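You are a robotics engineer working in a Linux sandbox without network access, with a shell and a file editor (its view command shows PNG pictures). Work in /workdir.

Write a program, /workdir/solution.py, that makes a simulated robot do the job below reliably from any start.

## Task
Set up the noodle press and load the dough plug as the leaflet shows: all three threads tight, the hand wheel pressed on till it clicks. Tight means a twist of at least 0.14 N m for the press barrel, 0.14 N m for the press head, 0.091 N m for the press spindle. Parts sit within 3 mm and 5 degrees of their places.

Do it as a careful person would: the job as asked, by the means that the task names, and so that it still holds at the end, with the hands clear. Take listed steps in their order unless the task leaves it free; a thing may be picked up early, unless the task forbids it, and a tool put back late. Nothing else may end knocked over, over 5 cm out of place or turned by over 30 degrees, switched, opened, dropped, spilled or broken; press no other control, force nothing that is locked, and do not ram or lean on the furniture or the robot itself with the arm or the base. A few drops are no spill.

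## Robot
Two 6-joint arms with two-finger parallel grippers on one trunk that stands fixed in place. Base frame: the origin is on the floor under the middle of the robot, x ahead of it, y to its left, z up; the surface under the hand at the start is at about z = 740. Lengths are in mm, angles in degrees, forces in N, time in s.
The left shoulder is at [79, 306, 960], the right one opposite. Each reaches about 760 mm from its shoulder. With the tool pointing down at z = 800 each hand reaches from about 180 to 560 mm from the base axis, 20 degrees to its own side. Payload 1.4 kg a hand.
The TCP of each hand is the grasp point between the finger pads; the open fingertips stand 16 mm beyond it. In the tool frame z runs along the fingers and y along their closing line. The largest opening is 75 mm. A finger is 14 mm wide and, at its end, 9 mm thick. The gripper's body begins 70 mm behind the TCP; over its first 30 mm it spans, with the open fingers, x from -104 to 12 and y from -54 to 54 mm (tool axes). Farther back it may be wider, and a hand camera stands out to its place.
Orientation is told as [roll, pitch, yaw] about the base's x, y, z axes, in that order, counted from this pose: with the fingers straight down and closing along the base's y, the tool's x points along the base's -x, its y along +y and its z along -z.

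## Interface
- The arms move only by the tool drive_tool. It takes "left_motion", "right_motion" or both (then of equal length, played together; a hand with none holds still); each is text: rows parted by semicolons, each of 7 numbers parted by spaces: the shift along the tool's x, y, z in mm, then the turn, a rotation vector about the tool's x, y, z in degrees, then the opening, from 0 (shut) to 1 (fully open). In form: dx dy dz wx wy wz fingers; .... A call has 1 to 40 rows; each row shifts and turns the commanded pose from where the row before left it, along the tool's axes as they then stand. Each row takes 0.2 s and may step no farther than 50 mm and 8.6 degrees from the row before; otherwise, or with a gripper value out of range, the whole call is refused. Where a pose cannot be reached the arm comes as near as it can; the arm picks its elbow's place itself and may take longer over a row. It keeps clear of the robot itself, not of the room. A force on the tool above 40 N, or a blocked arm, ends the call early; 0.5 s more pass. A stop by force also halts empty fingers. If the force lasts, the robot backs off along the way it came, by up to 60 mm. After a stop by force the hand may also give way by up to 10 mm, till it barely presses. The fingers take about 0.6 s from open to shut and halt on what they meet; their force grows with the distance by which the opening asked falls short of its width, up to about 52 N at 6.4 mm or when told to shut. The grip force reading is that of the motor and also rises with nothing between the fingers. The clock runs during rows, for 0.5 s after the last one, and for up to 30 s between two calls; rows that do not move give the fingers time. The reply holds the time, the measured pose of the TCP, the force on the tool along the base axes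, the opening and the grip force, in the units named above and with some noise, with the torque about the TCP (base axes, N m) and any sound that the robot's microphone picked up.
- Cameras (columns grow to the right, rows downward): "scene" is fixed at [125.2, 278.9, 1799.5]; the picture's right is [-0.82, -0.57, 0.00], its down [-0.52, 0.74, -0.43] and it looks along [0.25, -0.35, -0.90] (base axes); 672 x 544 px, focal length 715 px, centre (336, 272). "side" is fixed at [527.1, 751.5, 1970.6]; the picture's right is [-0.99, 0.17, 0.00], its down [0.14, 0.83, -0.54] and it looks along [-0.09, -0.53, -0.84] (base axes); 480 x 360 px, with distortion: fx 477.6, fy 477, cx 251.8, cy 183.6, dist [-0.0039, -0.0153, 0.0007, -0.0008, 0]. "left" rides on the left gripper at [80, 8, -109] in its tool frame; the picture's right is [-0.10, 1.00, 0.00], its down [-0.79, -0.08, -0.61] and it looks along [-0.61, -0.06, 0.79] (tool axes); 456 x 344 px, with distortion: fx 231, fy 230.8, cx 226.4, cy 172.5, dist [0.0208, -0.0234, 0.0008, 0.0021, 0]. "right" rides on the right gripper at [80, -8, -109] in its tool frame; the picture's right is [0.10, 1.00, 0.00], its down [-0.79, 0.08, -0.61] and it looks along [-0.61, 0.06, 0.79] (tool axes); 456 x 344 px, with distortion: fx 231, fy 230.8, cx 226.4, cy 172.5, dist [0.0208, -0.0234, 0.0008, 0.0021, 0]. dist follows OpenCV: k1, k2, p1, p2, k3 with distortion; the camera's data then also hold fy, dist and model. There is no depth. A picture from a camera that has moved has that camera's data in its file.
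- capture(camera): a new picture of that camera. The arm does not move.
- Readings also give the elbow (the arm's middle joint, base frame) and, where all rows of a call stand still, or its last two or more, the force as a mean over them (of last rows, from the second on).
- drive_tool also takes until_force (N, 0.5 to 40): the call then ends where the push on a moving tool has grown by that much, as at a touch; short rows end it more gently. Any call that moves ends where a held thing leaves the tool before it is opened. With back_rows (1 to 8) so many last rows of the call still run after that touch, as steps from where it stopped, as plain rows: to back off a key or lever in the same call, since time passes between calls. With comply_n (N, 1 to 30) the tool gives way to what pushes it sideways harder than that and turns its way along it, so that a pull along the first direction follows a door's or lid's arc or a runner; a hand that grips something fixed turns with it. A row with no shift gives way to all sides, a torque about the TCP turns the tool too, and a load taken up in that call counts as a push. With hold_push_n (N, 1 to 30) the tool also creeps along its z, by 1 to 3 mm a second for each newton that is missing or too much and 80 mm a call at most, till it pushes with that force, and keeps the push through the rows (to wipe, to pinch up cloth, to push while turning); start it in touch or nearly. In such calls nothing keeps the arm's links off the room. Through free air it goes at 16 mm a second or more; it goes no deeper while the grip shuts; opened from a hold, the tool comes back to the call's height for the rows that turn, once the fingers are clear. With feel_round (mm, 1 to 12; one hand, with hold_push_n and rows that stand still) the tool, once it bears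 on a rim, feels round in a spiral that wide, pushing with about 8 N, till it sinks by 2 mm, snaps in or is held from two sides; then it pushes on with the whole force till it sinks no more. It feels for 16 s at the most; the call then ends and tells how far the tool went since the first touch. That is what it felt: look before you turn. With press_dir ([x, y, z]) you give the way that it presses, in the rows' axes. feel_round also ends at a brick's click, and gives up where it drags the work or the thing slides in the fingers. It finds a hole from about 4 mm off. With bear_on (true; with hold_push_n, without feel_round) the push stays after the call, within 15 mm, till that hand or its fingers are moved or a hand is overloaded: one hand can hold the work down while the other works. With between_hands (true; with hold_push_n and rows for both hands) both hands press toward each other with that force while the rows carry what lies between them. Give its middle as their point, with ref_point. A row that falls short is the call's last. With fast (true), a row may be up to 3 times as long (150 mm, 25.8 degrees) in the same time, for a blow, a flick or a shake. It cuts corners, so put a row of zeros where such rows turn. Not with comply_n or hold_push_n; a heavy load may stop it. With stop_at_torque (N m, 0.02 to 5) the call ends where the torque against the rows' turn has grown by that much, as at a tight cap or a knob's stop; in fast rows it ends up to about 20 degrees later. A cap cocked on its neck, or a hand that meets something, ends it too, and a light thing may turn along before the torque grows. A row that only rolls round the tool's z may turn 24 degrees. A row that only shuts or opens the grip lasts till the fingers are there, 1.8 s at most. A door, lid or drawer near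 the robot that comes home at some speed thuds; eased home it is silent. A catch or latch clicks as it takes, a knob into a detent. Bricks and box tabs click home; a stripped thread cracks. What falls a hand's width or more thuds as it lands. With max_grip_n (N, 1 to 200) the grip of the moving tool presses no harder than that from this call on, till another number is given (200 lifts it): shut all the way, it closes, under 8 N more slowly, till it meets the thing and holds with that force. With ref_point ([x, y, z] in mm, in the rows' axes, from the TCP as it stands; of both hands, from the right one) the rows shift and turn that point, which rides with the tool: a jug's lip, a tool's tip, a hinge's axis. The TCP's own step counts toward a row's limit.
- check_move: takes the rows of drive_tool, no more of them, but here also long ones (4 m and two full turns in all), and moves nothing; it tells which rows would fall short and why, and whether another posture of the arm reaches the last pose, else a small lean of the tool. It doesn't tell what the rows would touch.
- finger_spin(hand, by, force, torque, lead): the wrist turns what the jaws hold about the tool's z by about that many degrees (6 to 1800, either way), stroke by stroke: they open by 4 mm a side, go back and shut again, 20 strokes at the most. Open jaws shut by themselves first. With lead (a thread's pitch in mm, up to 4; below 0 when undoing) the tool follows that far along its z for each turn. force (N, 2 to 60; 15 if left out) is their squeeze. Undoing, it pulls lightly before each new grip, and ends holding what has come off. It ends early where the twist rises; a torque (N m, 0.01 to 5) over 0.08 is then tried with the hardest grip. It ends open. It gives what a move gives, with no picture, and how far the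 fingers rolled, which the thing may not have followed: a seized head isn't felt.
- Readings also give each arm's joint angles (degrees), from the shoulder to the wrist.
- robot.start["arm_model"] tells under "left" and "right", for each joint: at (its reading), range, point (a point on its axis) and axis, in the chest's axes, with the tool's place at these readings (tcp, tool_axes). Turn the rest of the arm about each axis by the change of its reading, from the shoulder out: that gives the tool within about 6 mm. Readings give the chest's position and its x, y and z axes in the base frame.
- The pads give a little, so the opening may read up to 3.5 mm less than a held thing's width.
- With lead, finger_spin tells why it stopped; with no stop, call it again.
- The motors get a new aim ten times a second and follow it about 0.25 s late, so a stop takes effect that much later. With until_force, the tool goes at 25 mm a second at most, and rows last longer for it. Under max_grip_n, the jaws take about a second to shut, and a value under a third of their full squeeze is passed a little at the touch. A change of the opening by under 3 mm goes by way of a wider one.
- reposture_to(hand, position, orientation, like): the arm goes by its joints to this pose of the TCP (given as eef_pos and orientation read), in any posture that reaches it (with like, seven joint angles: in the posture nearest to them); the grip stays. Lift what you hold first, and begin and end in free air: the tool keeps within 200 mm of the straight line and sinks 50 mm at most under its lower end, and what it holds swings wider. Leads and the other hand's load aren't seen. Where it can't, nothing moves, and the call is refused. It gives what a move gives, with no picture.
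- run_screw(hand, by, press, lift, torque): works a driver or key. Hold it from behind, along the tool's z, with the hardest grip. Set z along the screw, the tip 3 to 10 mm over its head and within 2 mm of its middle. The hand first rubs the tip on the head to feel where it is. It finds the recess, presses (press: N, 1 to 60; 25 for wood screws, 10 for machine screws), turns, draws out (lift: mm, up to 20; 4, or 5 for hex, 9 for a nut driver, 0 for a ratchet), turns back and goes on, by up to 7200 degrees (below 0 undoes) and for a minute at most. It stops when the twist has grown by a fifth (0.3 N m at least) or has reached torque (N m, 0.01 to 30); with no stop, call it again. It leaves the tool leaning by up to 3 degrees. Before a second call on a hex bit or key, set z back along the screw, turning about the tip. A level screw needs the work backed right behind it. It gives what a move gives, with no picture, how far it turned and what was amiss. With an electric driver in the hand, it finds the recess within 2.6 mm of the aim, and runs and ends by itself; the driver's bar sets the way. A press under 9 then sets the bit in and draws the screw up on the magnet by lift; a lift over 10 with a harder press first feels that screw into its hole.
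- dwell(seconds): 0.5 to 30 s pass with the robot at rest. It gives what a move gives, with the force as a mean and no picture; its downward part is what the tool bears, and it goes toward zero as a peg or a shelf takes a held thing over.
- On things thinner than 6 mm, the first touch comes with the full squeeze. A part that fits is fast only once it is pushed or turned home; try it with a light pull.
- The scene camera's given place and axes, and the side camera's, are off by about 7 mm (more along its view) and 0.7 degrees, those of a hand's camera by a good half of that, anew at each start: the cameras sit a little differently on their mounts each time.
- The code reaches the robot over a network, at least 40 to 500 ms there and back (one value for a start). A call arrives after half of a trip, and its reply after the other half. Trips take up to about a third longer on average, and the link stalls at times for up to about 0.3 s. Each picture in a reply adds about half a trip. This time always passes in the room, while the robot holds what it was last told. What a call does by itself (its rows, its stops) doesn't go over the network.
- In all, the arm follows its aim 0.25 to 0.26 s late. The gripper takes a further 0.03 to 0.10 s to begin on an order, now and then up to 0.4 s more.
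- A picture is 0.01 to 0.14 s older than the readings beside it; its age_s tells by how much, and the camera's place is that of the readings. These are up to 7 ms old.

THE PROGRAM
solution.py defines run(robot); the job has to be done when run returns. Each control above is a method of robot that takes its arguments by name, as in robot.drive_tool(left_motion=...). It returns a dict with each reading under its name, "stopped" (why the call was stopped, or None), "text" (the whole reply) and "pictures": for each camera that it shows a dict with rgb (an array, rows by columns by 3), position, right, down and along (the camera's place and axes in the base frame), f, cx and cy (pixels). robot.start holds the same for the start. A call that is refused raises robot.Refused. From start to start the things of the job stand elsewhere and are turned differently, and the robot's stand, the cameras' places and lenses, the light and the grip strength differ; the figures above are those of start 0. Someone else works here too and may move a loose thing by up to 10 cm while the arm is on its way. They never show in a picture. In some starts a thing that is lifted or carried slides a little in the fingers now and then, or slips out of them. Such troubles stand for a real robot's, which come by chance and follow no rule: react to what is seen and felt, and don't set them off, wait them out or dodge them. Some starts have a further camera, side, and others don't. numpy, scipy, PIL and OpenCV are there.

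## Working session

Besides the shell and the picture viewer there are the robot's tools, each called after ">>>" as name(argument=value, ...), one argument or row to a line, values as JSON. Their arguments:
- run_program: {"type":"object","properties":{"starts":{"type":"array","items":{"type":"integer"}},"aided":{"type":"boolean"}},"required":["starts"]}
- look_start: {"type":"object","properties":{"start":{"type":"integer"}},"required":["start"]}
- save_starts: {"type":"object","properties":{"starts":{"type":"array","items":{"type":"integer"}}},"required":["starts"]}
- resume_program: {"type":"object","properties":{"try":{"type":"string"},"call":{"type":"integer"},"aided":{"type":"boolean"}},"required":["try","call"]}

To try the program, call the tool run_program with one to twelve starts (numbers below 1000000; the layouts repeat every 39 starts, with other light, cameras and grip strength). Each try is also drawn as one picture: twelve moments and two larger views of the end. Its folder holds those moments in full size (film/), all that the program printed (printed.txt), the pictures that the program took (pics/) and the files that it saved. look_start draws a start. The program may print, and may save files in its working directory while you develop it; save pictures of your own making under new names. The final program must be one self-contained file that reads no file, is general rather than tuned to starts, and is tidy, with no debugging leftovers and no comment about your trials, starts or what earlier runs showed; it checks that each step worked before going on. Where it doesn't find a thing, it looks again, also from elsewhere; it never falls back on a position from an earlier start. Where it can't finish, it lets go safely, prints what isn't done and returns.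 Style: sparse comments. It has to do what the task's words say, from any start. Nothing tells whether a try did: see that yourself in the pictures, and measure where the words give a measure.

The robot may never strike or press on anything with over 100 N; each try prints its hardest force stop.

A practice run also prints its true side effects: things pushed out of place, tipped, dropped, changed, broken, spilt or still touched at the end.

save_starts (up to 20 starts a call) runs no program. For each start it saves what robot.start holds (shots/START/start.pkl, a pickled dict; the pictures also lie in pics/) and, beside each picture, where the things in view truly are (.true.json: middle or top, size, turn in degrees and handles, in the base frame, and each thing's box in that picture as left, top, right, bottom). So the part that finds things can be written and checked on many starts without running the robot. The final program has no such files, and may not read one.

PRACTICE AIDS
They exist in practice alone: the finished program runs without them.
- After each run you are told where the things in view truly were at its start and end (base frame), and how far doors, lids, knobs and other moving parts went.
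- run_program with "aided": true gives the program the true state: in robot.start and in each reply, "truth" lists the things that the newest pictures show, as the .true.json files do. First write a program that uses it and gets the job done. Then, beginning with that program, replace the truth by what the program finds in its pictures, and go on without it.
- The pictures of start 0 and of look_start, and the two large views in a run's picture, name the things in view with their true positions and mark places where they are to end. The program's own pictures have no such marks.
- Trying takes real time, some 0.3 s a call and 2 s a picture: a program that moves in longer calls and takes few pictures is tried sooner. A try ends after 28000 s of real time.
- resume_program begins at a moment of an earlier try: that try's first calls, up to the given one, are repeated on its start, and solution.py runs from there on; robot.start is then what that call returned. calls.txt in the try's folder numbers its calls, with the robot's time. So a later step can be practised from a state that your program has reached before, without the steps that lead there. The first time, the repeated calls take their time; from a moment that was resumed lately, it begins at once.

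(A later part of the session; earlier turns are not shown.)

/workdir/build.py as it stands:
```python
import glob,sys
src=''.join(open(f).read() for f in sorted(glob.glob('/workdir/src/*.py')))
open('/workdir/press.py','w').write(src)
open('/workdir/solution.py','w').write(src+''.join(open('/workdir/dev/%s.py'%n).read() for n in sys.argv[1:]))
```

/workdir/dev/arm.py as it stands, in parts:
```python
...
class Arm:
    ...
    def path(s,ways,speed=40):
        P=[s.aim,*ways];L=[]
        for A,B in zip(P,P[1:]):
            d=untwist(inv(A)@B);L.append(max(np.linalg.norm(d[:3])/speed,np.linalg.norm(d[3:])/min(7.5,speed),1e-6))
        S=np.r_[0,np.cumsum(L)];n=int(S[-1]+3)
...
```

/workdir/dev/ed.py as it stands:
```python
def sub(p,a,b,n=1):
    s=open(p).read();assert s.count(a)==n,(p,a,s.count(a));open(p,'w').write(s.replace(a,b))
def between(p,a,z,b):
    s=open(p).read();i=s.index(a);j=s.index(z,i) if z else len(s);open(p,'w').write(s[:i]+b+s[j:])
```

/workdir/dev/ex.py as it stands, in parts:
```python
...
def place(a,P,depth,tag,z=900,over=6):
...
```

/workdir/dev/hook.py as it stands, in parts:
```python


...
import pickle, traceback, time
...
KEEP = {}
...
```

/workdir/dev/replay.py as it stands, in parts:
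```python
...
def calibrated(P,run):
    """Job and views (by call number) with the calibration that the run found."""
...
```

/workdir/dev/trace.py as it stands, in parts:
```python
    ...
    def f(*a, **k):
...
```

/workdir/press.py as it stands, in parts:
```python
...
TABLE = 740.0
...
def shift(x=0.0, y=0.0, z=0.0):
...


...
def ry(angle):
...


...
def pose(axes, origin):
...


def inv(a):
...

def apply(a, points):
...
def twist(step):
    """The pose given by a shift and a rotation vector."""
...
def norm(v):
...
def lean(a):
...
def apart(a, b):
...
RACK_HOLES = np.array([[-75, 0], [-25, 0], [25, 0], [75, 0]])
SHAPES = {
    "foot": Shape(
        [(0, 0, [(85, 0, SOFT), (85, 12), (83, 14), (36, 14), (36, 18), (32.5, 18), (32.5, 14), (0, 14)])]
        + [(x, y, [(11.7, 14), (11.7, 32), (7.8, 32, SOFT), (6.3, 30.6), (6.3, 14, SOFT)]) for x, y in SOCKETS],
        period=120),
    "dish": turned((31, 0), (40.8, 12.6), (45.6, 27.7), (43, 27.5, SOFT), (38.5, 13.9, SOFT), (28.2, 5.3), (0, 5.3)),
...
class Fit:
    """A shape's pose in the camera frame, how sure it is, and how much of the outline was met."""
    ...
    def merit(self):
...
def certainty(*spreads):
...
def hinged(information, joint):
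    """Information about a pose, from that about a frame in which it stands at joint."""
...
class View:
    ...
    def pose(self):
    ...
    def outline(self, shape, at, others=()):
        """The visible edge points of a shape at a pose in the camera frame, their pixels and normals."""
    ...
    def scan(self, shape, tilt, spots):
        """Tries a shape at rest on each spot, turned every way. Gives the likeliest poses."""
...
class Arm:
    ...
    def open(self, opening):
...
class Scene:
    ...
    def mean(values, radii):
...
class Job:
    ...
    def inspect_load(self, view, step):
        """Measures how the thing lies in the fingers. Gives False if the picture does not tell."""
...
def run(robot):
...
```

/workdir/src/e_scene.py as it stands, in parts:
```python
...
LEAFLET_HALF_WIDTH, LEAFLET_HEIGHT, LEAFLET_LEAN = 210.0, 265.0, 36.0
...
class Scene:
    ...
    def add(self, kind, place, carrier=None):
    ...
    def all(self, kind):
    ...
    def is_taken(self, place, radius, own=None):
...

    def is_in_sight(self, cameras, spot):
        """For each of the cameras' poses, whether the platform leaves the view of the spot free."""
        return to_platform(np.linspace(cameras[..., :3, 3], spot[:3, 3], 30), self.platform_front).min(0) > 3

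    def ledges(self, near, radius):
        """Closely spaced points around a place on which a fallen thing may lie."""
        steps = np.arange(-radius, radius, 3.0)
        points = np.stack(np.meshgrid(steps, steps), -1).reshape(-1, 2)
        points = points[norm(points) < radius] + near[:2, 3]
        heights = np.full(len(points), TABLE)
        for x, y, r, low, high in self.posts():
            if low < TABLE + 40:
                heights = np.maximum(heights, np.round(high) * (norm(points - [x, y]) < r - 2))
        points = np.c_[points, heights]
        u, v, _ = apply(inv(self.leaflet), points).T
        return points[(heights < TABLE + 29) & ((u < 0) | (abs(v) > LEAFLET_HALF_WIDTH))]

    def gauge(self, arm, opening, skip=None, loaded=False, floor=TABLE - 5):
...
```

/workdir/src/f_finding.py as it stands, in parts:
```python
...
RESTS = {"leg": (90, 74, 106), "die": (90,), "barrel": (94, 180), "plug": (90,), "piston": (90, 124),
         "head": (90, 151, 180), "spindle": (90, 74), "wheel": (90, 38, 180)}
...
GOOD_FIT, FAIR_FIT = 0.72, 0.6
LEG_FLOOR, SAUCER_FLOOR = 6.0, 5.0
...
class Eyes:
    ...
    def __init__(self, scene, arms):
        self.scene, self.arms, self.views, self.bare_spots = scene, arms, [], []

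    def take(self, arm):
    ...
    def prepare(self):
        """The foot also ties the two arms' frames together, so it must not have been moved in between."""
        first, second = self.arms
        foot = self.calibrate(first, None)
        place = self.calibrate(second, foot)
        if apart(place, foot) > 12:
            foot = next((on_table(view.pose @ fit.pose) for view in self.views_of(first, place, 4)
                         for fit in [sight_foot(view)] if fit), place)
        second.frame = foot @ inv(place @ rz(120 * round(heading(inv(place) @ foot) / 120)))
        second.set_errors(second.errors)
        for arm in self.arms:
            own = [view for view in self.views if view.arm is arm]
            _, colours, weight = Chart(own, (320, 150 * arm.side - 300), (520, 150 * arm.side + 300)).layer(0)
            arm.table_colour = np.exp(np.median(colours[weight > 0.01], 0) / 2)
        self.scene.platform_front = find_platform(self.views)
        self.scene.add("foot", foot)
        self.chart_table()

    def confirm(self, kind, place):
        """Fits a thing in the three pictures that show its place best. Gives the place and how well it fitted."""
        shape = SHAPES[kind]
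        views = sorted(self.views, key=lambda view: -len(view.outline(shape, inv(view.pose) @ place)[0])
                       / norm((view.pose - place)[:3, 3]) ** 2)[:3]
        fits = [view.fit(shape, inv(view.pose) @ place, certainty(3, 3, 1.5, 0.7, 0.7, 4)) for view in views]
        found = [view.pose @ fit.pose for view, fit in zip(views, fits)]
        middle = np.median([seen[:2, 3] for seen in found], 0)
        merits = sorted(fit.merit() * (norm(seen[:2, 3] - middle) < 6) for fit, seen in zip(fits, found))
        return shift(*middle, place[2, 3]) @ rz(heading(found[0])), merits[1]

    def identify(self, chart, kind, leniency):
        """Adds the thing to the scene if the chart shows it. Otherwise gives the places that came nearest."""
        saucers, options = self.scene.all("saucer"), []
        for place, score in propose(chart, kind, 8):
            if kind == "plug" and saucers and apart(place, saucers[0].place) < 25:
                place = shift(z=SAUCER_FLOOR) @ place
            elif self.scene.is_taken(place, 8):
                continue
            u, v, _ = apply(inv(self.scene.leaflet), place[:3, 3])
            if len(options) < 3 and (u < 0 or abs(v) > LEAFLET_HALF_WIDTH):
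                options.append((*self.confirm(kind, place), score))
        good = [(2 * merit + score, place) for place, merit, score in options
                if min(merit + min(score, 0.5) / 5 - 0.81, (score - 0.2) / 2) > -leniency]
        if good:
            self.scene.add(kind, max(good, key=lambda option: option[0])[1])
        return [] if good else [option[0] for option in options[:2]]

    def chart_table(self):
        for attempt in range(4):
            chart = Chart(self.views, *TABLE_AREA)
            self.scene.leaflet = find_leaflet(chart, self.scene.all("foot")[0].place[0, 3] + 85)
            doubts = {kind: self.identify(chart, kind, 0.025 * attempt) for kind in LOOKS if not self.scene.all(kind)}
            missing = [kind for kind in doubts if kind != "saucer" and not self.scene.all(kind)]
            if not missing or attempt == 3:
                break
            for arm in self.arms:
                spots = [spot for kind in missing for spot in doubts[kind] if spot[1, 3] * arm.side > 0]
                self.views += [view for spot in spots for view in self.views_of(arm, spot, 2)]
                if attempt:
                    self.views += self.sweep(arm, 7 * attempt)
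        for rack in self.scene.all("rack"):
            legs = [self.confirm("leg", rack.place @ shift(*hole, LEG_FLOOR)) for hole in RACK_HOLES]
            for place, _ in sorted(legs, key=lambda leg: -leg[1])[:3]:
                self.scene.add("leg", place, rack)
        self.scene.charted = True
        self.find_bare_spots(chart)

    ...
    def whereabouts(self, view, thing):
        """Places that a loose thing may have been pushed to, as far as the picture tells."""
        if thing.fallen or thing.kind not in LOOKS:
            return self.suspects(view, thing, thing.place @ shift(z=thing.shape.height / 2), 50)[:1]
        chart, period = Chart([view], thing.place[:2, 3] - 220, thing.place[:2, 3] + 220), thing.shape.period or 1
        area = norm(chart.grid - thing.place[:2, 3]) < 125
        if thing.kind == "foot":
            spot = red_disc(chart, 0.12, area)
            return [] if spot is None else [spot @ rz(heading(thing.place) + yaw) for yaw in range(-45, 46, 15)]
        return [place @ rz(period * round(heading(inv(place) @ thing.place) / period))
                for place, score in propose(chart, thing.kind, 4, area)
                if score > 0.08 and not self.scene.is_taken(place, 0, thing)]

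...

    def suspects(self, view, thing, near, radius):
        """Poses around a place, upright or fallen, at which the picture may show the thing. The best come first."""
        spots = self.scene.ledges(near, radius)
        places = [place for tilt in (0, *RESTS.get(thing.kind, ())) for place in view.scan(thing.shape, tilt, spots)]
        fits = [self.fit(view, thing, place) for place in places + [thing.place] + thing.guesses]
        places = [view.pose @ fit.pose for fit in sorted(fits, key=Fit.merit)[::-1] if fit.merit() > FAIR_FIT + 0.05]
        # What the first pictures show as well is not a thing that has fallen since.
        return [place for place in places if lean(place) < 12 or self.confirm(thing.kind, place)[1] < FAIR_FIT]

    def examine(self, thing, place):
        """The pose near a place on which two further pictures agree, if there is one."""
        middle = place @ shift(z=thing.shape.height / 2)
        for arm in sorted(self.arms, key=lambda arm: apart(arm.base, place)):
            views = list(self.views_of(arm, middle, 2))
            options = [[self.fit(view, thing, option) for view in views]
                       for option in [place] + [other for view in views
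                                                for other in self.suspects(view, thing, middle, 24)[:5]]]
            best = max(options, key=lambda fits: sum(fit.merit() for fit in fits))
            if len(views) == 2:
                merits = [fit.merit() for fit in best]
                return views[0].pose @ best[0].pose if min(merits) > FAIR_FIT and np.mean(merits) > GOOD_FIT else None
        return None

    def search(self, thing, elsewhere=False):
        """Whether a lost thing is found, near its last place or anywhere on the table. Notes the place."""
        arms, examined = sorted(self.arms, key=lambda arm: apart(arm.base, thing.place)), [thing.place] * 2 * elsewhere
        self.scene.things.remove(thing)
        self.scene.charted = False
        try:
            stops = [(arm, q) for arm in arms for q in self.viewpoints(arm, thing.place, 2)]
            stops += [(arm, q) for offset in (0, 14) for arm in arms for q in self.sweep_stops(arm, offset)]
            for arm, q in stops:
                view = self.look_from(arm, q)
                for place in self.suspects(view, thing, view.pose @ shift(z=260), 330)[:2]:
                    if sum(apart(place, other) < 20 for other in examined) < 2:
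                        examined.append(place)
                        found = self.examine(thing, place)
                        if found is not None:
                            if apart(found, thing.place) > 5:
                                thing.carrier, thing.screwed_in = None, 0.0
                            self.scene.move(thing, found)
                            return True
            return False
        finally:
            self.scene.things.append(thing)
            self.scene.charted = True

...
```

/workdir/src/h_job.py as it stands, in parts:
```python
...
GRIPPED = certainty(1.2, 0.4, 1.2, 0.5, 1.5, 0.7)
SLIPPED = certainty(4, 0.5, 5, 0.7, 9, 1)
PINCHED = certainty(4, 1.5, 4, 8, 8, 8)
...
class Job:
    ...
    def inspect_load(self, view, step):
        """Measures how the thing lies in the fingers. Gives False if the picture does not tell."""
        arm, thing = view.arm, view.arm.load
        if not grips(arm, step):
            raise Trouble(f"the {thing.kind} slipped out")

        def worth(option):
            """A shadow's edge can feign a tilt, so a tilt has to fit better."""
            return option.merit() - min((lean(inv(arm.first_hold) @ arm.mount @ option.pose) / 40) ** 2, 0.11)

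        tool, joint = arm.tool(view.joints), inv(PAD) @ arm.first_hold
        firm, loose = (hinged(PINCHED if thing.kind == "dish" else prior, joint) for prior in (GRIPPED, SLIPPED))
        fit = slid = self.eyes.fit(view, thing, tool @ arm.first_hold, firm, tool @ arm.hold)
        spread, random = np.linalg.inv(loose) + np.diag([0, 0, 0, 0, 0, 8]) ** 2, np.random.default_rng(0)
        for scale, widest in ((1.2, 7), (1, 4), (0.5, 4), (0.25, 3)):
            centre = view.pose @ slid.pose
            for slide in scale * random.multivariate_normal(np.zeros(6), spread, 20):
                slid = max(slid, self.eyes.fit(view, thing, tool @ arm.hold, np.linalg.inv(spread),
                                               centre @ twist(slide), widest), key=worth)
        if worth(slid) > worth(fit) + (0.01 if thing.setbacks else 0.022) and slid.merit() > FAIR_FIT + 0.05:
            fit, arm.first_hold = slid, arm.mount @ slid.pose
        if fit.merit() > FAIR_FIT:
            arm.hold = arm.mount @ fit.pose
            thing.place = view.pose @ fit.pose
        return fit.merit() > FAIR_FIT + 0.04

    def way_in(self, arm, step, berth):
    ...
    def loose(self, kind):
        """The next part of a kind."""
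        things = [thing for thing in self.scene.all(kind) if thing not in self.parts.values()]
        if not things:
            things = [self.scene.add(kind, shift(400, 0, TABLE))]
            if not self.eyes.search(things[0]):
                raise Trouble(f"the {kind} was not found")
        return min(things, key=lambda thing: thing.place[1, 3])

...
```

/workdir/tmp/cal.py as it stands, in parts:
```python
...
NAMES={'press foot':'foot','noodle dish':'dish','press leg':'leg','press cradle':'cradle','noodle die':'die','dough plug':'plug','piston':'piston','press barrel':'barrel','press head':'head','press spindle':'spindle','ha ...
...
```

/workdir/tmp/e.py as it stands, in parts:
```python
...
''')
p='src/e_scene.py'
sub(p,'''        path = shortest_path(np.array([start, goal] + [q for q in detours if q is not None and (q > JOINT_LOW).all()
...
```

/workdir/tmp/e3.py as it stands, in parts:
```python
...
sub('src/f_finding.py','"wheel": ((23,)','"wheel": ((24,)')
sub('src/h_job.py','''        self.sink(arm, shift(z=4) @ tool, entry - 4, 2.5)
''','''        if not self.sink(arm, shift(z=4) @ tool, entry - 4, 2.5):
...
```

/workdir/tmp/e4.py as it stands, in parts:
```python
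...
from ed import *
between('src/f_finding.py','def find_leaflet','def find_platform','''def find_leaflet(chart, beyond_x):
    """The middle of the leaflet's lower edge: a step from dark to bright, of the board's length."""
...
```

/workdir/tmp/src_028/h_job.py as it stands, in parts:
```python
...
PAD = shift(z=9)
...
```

View /workdir/tmp/m.png

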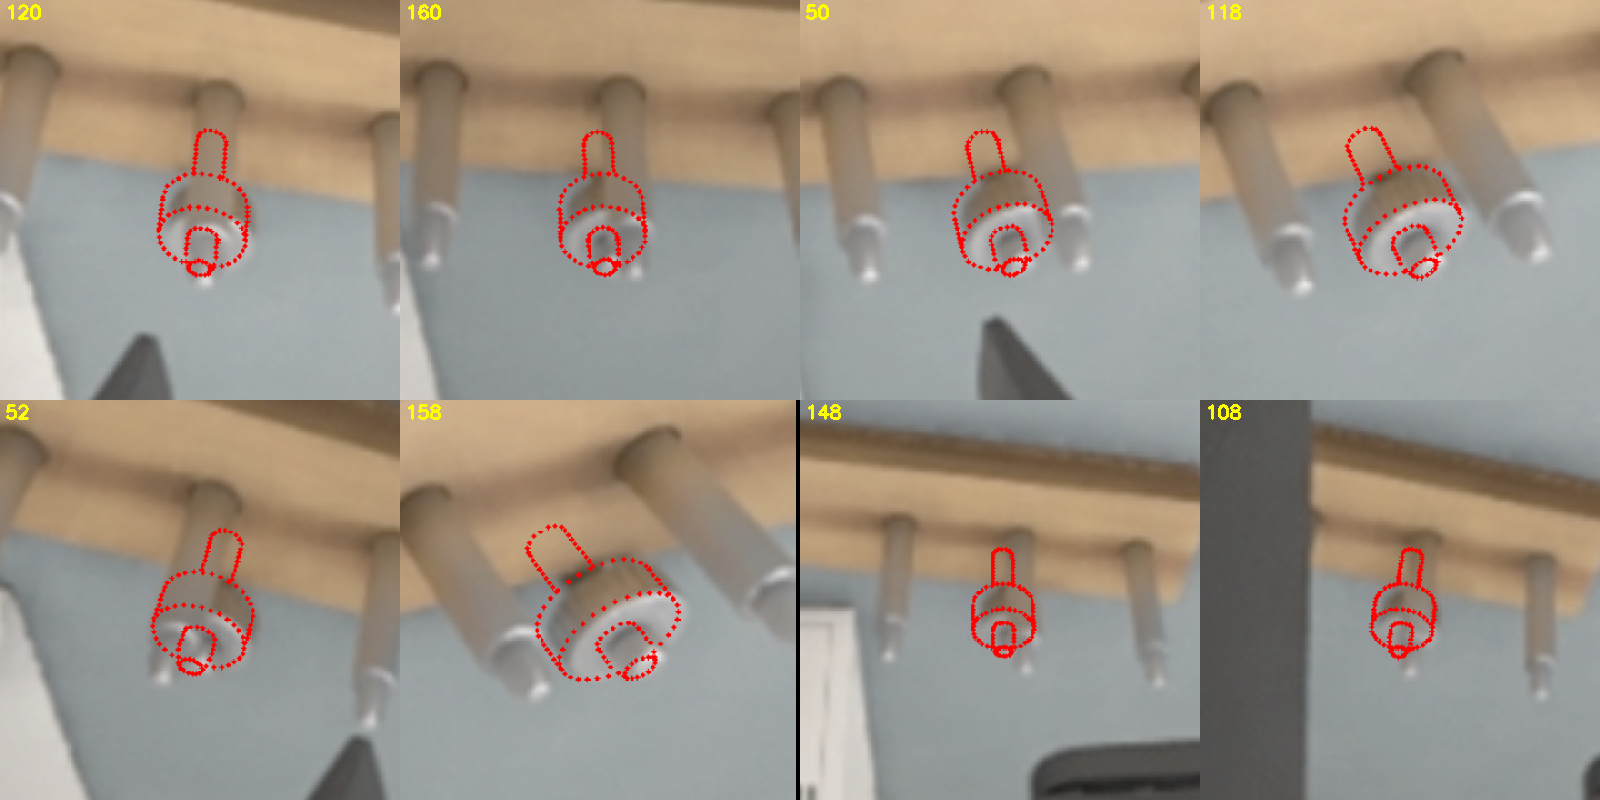

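```bash
cd /workdir && cat > tmp/e5.py <<'EOF'
import sys; sys.path.insert(0,'dev')
from ed import *
p='src/e_scene.py'
sub(p,'''    def is_in_sight(self''','''    def is_open(self, points):
        """Which of the points lie clear of the leaflet, whose pictures look like the parts."""
        u, v, _ = np.moveaxis(apply(inv(self.leaflet), points), -1, 0)
        return (u < -4) | (abs(v) > LEAFLET_HALF_WIDTH)

    def is_in_sight(self''')
sub(p,'''        u, v, _ = apply(inv(self.leaflet), points).T
        return points[(heights < TABLE + 29) & ((u < 0) | (abs(v) > LEAFLET_HALF_WIDTH))]
''','''        return points[(heights < TABLE + 29) & self.is_open(points)]
''')
p='src/f_finding.py'
sub(p,'''        self.scene, self.arms, self.views, self.bare_spots = scene, arms, [], []
''','''        self.scene, self.arms, self.bare_spots = scene, arms, []
        self.views, self.layout = [], []  # the first pictures, and the shapes and places found in them
''')
sub(p,'''        self.scene.add("foot", foot)
        self.chart_table()
''','''        self.note("foot", foot)
        self.chart_table()

    def note(self, kind, place, carrier=None):
        thing = self.scene.add(kind, place, carrier)
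        self.layout.append((thing.shape, place))
        if kind == "rack":
            legs = [self.confirm("leg", place @ shift(*hole, LEG_FLOOR)) for hole in RACK_HOLES]
            for leg, _ in sorted(legs, key=lambda leg: -leg[1])[:3]:
                self.note("leg", leg, thing)
''')
between(p,'    def confirm(self','        found = [view.pose','''    def confirm(self, kind, place):
        """Fits a thing in the three first pictures that show its place best. Gives the place and the merit."""
        def setting(view):
            back = inv(view.pose)
            return back @ place, [(other, back @ there) for other, there in self.layout if 15 < apart(there, place) < 110]

        shape, prior = SHAPES[kind], certainty(3, 3, 1.5, 0.7, 0.7, 4)
        views = sorted(self.views, key=lambda view: -len(view.outline(shape, *setting(view))[0])
                       / norm((view.pose - place)[:3, 3]) ** 2)[:3]
        fits = [view.fit(shape, at, prior, others) for view in views for at, others in [setting(view)]]
''')
sub(p,'''            elif self.scene.is_taken(place, 8):
                continue
            u, v, _ = apply(inv(self.scene.leaflet), place[:3, 3])
            if len(options) < 3 and (u < 0 or abs(v) > LEAFLET_HALF_WIDTH):
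''','''            elif self.scene.is_taken(place, 2):
                continue
            if len(options) < 3 and self.scene.is_open(place[:3, 3]):
''')
sub(p,'self.scene.add(kind, max(good','self.note(kind, max(good')
between(p,'        for rack in self.scene.all("rack"):\n            legs','        self.scene.charted = True\n        self.find','')
sub(p,'''                if score > 0.08 and not self.scene.is_taken(place, 0, thing)]''','''                if score > 0.08 and self.scene.is_open(place[:3, 3]) and not self.scene.is_taken(place, 0, thing)]''')
between(p,'    def suspects(self','    def examine','''    def suspects(self, view, thing, near, radius, overlooked=False):
        """Poses around a place, upright or fallen, at which the picture may show the thing. The best come first."""
        def is_plausible(place):
            """What the first pictures show as well, away from the parts, is some other thing."""
            if lean(place) < 12 and (overlooked or any(apart(place, there) < 20 for _, there in self.layout)):
                return True
            return self.confirm(thing.kind, place)[1] < FAIR_FIT

        spots = self.scene.ledges(near, radius)
        places = [place for tilt in (0, *RESTS.get(thing.kind, ())) for place in view.scan(thing.shape, tilt, spots)]
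        fits = [self.fit(view, thing, place) for place in places + [thing.place] + thing.guesses]
        places = [view.pose @ fit.pose for fit in sorted(fits, key=Fit.merit)[::-1] if fit.merit() > FAIR_FIT + 0.05]
        return [place for place in places if self.scene.is_open(place[:3, 3]) and is_plausible(place)]

''')
sub(p,'''self.suspects(view, thing, view.pose @ shift(z=260), 330)[:2]:''','''self.suspects(view, thing, view.pose @ shift(z=260), 330, overlooked)[:2]:''')
sub(p,'''    def search(self, thing, elsewhere=False):
        """Whether a lost thing is found, near its last place or anywhere on the table. Notes the place."""
        arms, examined = sorted(self.arms, key=lambda arm: apart(arm.base, thing.place)), [thing.place] * 2 * elsewhere
''','''    def search(self, thing, elsewhere=False):
        """Whether a lost thing is found, near its last place or anywhere on the table. Notes the place."""
        arms, examined = sorted(self.arms, key=lambda arm: apart(arm.base, thing.place)), [thing.place] * 2 * elsewhere
        overlooked = elsewhere and not thing.guesses
''')
p='src/h_job.py'
sub(p,'''            things = [self.scene.add(kind, shift(400, 0, TABLE))]
            if not self.eyes.search(things[0]):''','''            things = [self.scene.add(kind, self.scene.all("foot")[0].place)]
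            if not self.eyes.search(things[0], elsewhere=True):''')
between(p,'''
        def worth(option):''','''        if worth(slid) >''','''
        def worth(option):
            """A shadow's edge can feign a tilt, so a tilt has to beat a good fit clearly."""
            tilt = lean(inv(arm.first_hold) @ arm.mount @ option.pose)
            return option.merit() - np.clip(fit.merit() - 0.62, 0, min((tilt / 40) ** 2, 0.11))

        def attempt(start, widest):
            return self.eyes.fit(view, thing, start, np.linalg.inv(spread), widest=widest)

        tool, joint = arm.tool(view.joints), inv(PAD) @ arm.first_hold
        firm, loose = (hinged(PINCHED if thing.kind == "dish" else prior, joint) for prior in (GRIPPED, SLIPPED))
        fit = self.eyes.fit(view, thing, tool @ arm.first_hold, firm, tool @ arm.hold)
        spread, random = np.linalg.inv(loose) + np.diag([0, 0, 0, 0, 0, 8]) ** 2, np.random.default_rng(0)
        swings = [attempt(tool @ PAD @ ry(angle) @ joint, 7) for angle in range(-80, 81, 10) if fit.merit() < GOOD_FIT]
        slid = max([fit] + swings, key=worth)
        for scale, widest in ((1.2, 7), (1, 4), (0.5, 4), (0.25, 3)):
            centre = view.pose @ slid.pose
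            for slide in scale * random.multivariate_normal(np.zeros(6), spread, 20):
                slid = max(slid, attempt(centre @ twist(slide), widest), key=worth)
''')
EOF
python tmp/e5.py; grep -n "def inspect_load" -A32 src/h_job.py
```

```text
170:    def inspect_load(self, view, step):
171-        """Measures how the thing lies in the fingers. Gives False if the picture does not tell."""
172-        arm, thing = view.arm, view.arm.load
173-        if not grips(arm, step):
174-            raise Trouble(f"the {thing.kind} slipped out")
175-
176-        def worth(option):
177-            """A shadow's edge can feign a tilt, so a tilt has to beat a good fit clearly."""
178-            tilt = lean(inv(arm.first_hold) @ arm.mount @ option.pose)
179-            return option.merit() - np.clip(fit.merit() - 0.62, 0, min((tilt / 40) ** 2, 0.11))
180-
181-        def attempt(start, widest):
182-            return self.eyes.fit(view, thing, start, np.linalg.inv(spread), widest=widest)
183-
184-        tool, joint = arm.tool(view.joints), inv(PAD) @ arm.first_hold
185-        firm, loose = (hinged(PINCHED if thing.kind == "dish" else prior, joint) for prior in (GRIPPED, SLIPPED))
186-        fit = self.eyes.fit(view, thing, tool @ arm.first_hold, firm, tool @ arm.hold)
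187-        spread, random = np.linalg.inv(loose) + np.diag([0, 0, 0, 0, 0, 8]) ** 2, np.random.default_rng(0)
188-        swings = [attempt(tool @ PAD @ ry(angle) @ joint, 7) for angle in range(-80, 81, 10) if fit.merit() < GOOD_FIT]
189-        slid = max([fit] + swings, key=worth)
190-        for scale, widest in ((1.2, 7), (1, 4), (0.5, 4), (0.25, 3)):
191-            centre = view.pose @ slid.pose
192-            for slide in scale * random.multivariate_normal(np.zeros(6), spread, 20):
193-                slid = max(slid, attempt(centre @ twist(slide), widest), key=worth)
194-        if worth(slid) > worth(fit) + (0.01 if thing.setbacks else 0.022) and slid.merit() > FAIR_FIT + 0.05:
195-            fit, arm.first_hold = slid, arm.mount @ slid.pose
196-        if fit.merit() > FAIR_FIT:
197-            arm.hold = arm.mount @ fit.pose
198-            thing.place = view.pose @ fit.pose
199-        return fit.merit() > FAIR_FIT + 0.04
200-
201-    def way_in(self, arm, step, berth):
202-        return approach(arm, self.scene.gauge(arm, step.width + FINGER_PLAY, arm.load), step, berth, arm.hold, 0)
```

```bash
cd /workdir && cat > tmp/e6.py <<'EOF'
import sys; sys.path.insert(0,'dev')
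from ed import *
p='src/h_job.py'
between(p,'''        def attempt(start, widest):''','''        if worth(slid) >''','''        tool, joint = arm.tool(view.joints), inv(PAD) @ arm.first_hold
        firm, loose = (hinged(PINCHED if thing.kind == "dish" else prior, joint) for prior in (GRIPPED, SLIPPED))
        fit = slid = self.eyes.fit(view, thing, tool @ arm.first_hold, firm, tool @ arm.hold)
        spread, random = np.linalg.inv(loose) + np.diag([0, 0, 0, 0, 0, 8]) ** 2, np.random.default_rng(0)
        for scale, widest in ((1.2, 7), (1, 4), (0.5, 4), (0.25, 3)):
            centre = view.pose @ slid.pose
            for slide in scale * random.multivariate_normal(np.zeros(6), spread, 20):
                slid = max(slid, self.eyes.fit(view, thing, tool @ arm.hold, np.linalg.inv(spread),
                                               centre @ twist(slide), widest), key=worth)
        if fit.merit() < GOOD_FIT:  # it may have swung round between the pads
            for angle, x, z in itertools.product(range(-84, 85, 12), (-5, 5), (-5, 5)):
                swung = tool @ PAD @ shift(x, 0, z) @ ry(angle) @ joint
                slid = max(slid, self.eyes.fit(view, thing, swung, np.linalg.inv(spread), widest=7), key=worth)
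''')
EOF
python tmp/e6.py; python build.py hook trace wraps; grep -n "fits" dev/trace.py dev/hook.py | head; cat > tmp/il.py <<'EOF'
import sys,glob,re,pickle;sys.path[:0]=['/workdir','/workdir/dev','/workdir/tmp']
import press as P,numpy as np,replay,cv2
from cal import NAMES,place
from multiprocessing import Pool
cv2.setNumThreads(1);np.set_printoptions(suppress=True,precision=1,linewidth=200)
kinds=sys.argv[1].split(',')
def one(run):
    job,V,K=replay.calibrated(P,run);out=[];P.grips=lambda *a:True
    for l in open(run+'/trace.txt'):
        w=l.split()
        if len(w)<4 or not w[0].isdigit(): continue
        n=int(w[0])
        if '========' in l: kind=w[4]
        if w[2]=='take_hold' and 'TROUBLE' not in l: fresh=True
        if w[2]=='load' and kind in kinds:
            v=V[n];arm=v.arm;f=[f for f in K['fits'] if f[0]==n and f[1]==kind][0];step=[s for s in P.STEPS if s.kind==kind][0]
            if fresh:
                job.scene.things=[];arm.load=job.scene.add(kind,v.pose@f[2]);arm.hold=arm.first_hold=arm.mount@f[2];fresh=False
            h=arm.first_hold;h0=arm.hold;ok=job.inspect_load(v,step);pl=v.pose@P.inv(arm.mount)@arm.hold
            m=re.search(r'\] y\S+ l(\S+) true\[(.*?)\] t(\d+) err\[(.*?)\]',l)
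            if not m: continue
            T=np.array(m[2].split(),float)
            out.append((run[5:],n,kind,ok,h is not arm.first_hold,'slid' in l,P.lean(pl),float(m[1]),int(m[3]),pl[:3,3]-T,np.array(m[4].split(),float)))
    return out
R=sum(Pool(2).map(one,sorted(sum((glob.glob(f'runs/{r}*') for r in sys.argv[2:]),[])),1),[])
for r in R:
    if not r[3] or r[4] or r[5] or abs(r[6]-r[8])>3: print(r[0],r[1],r[2],'' if r[3] else 'POOR','slid' if r[4] else '-','was' if r[5] else '-','lean %.1f (was %.1f) true %d'%r[6:9],r[9],'was',r[10])
for k in kinds:
    S=[r for r in R if r[2]==k];print(k,len(S),'errz',np.mean([r[9][2] for r in S]).round(2),np.std([r[9][2] for r in S]).round(2),'was',np.mean([r[10][2] for r in S]).round(2),np.std([r[10][2] for r in S]).round(2))
EOF
time python tmp/il.py wheel,die 035_start 037_start | awk '!/037_start(18|37) (7[4-9][0-9]|8[6-9][0-9]|9[0-9][0-9]|1[0-9][0-9][0-9]) /' | cut -c1-130
```

```text
dev/trace.py:40:    KEEP.setdefault('fits', []).append((view.n, thing.kind, inv(view.pose) @ a[0], r.pose, r.quality, r.count, [(o.kind, inv(view.pose) @ o.place) for o in s.scene.things if o is not thing and apart(o.place, a[0]) < 200], a[1] if len(a) > 1 else None))
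035_start14 238 die  slid was lean 1.6 (was 15.9) true 1 [ 3.  -4.1 -3. ] was [ 3.3 -4.   0.2]
035_start14 240 die  - was lean 13.7 (was 13.7) true 14 [ 3.  -5.6  4.3] was [ 3.  -5.6  4.5]
035_start14 560 wheel  - was lean 1.8 (was 0.9) true 2 [ 2.6 -2.1  0.3] was [ 4.7 -0.4 -0.2]
035_start18 723 wheel  slid was lean 2.6 (was 6.7) true 1 [12.3 -2.6  0.3] was [11.  -1.6  2. ]
035_start18 726 wheel  slid was lean 4.9 (was 0.6) true 7 [12.7 -2.3  4.9] was [16.4  2.1  5.1]
035_start18 730 wheel  - was lean 5.4 (was 3.0) true 8 [13.4 -4.1  6.3] was [  1.3 -13.6   9.8]
035_start18 733 wheel  - was lean 8.6 (was 12.2) true 11 [12.  -2.5  6.8] was [ -8.5 -11.7  15.7]
035_start18 738 wheel  - was lean 3.0 (was 2.1) true 1 [13.  -2.2  0. ] was [-9.6 -3.7  4.8]
035_start18 741 wheel  - was lean 2.8 (was 1.2) true 1 [13.  -2.3  0.5] was [-3.6 -2.2  3.7]
035_start18 744 wheel  slid - lean 2.6 (was 2.5) true 0 [12.5 -2.3 -0.6] was [-3.6  0.1  3.7]
035_start18 748 wheel  - was lean 0.2 (was 0.9) true 2 [13.7 -3.   0.7] was [ -1.1 -11.3   5.6]
035_start18 754 wheel  - was lean 1.3 (was 3.2) true 3 [13.5 -2.1  1.1] was [  0.9 -12.2   5.1]
035_start18 758 wheel  - was lean 2.6 (was 1.9) true 0 [12.6 -0.6 -0.4] was [ -3.5 -10.4   4.5]
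035_start18 762 wheel  - was lean 0.8 (was 2.1) true 2 [12.5 -0.9  0.6] was [-1.4 -8.7  4.4]
035_start18 766 wheel  - was lean 2.3 (was 2.0) true 0 [12.  -0.5 -0.5] was [ -4.5 -10.    4.1]
035_start18 771 wheel  - was lean 1.5 (was 2.6) true 2 [13.4 -2.1  1.1] was [ -0.4 -12.    5.1]
035_start18 781 wheel  - was lean 2.5 (was 2.7) true 0 [12.5 -1.6  0.2] was [-1.3 -9.5  4.4]
035_start18 786 wheel  - was lean 0.5 (was 2.8) true 3 [13.  -1.7  1.1] was [ -0.4 -11.2   5.1]
035_start18 792 wheel  - was lean 0.6 (was 2.2) true 2 [12.1 -1.6  0.6] was [-1.6 -9.5  4.4]
035_start18 821 wheel  - was lean 1.0 (was 2.9) true 1 [13.2 -0.8  0.2] was [10.1  0.5 18.7]
035_start18 824 wheel  - was lean 2.6 (was 5.5) true 1 [13.8 -0.6  0.2] was [13.6  0.3  2.3]
035_start18 830 wheel  - was lean 3.2 (was 1.1) true 5 [13.7  0.5  2.2] was [16.9 -2.3  2.6]
035_start23 336 die  - was lean 0.1 (was 5.5) true 0 [-7.8  2.7 -0.6] was [-8.6  1.7  0.9]
035_start25 335 die  - was lean 0.4 (was 22.6) true 1 [-10.3   5.6  -1.3] was [-8.5  5.6 -0. ]
035_start25 337 die  - was lean 21.6 (was 21.2) true 22 [-14.4   8.2   7.8] was [-14.3   8.1   7.5]
035_start33 245 die  - was lean 0.1 (was 14.3) true 0 [-18.3  12.4  -2. ] was [-18.3  12.8   0.9]
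035_start33 248 die  - was lean 12.5 (was 18.8) true 13 [-17.7  13.8   2.2] was [-17.2  14.3   3.3]
035_start5 292 die  - was lean 0.4 (was 6.1) true 1 [-14.2   0.7  -1.9] was [-14.9  -0.2  -0.7]
037_start18 684 wheel  slid was lean 11.1 (was 4.9) true 32 [11.7  9.9 12.3] was [-11.4  -8.7  21. ]
037_start18 691 wheel  slid was lean 17.3 (was 1.0) true 28 [19.2  9.2 12.5] was [-13.9  -7.6  20. ]
037_start18 698 wheel  - was lean 16.9 (was 3.1) true 28 [17.5 10.6 12.5] was [-13.7  -7.9  17.3]
037_start18 703 wheel  slid was lean 12.4 (was 5.9) true 31 [15.   2.2 13.2] was [-4.5 -2.  18.3]
037_start18 707 wheel  slid was lean 7.4 (was 2.2) true 40 [17.9 12.8 10. ] was [ 0.2 -1.8 19.3]
037_start18 713 wheel  - was lean 8.8 (was 0.4) true 38 [16.5 13.5 10.5] was [ 1.7 -0.4 17.7]
037_start18 716 wheel  - was lean 8.4 (was 4.3) true 38 [15.3 14.1 10.3] was [-1.9 -3.  18. ]
037_start18 720 wheel  - was lean 11.6 (was 2.9) true 34 [17.8 12.8 11.2] was [ 1.2 -2.  17.4]
037_start18 724 wheel  - was lean 6.5 (was 3.4) true 41 [15.4 13.4 10.5] was [ 0.5 -1.  18.7]
037_start18 730 wheel  slid was lean 8.7 (was 0.3) true 37 [16.3 13.6 10.9] was [ 1.7 -1.5 18.2]
037_start18 806 wheel  slid was lean 5.7 (was 4.5) true 39 [-6.5 -4.4 25. ] was [-3.  -2.4 18.5]
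037_start18 813 wheel  - was lean 8.3 (was 3.4) true 35 [-6.1 -3.  22.3] was [ 2.1  1.  16.4]
037_start18 817 wheel  slid - lean 9.0 (was 3.8) true 41 [-6.  -4.5 19.7] was [ 1.1 -0.5 18.5]
037_start18 824 wheel  - was lean 5.4 (was 0.5) true 37 [-5.  -4.7 17.2] was [ 2.1 -1.2 17. ]
037_start18 840 wheel  - - lean 8.9 (was 3.9) true 41 [-5.8 -3.6 18.9] was [ 0.3 -0.7 18.4]
037_start18 847 wheel  - was lean 5.4 (was 1.1) true 38 [-4.7 -4.4 17.8] was [ 2.9 -0.5 17.4]
037_start18 854 wheel  - was lean 7.1 (was 3.9) true 39 [-6.8 -4.6 18.8] was [-1.8 -1.5 18. ]
037_start37 815 wheel  - was lean 1.0 (was 2.6) true 1 [0.2 2.3 1.7] was [-5.3 -2.9  5.5]
037_start37 843 wheel  slid was lean 24.6 (was 22.9) true 53 [ 5.6  3.3 30.1] was [ 4.1  1.8 31.4]
037_start37 850 wheel  slid was lean 12.9 (was 1.1) true 78 [ 2.3  4.5 16.9] was [10.7 11.4  8.8]
037_start37 856 wheel  - - lean 14.1 (was 0.4) true 80 [ 3.2  0.7 17.6] was [13.   5.5  9. ]
wheel 182 errz 9.53 8.7 was 10.84 8.71
die 82 errz -0.97 1.47 was -0.75 1.58
real	5m11.181s
user	7m13.580s
sys	0m31.697s
```

```bash
cd /workdir; ls; wc -l src/*.py; ls runs | tail -20
```

```text
build.py
dev
mont.py
pics
press.py
runs
shots
solution.py
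src
start0
tmp
trace.txt
  116 src/a_geometry.py
  132 src/b_shapes.py
  217 src/c_vision.py
  275 src/d_arm.py
  203 src/e_scene.py
  358 src/f_finding.py
  199 src/g_plan.py
  445 src/h_job.py
 1945 total
035_start22
035_start23
035_start25
035_start3
035_start33
035_start5
035_start9
036_start25
037_start18
037_start24
037_start25
037_start26
037_start27
037_start28
037_start29
037_start30
037_start31
037_start32
037_start34
037_start37
```

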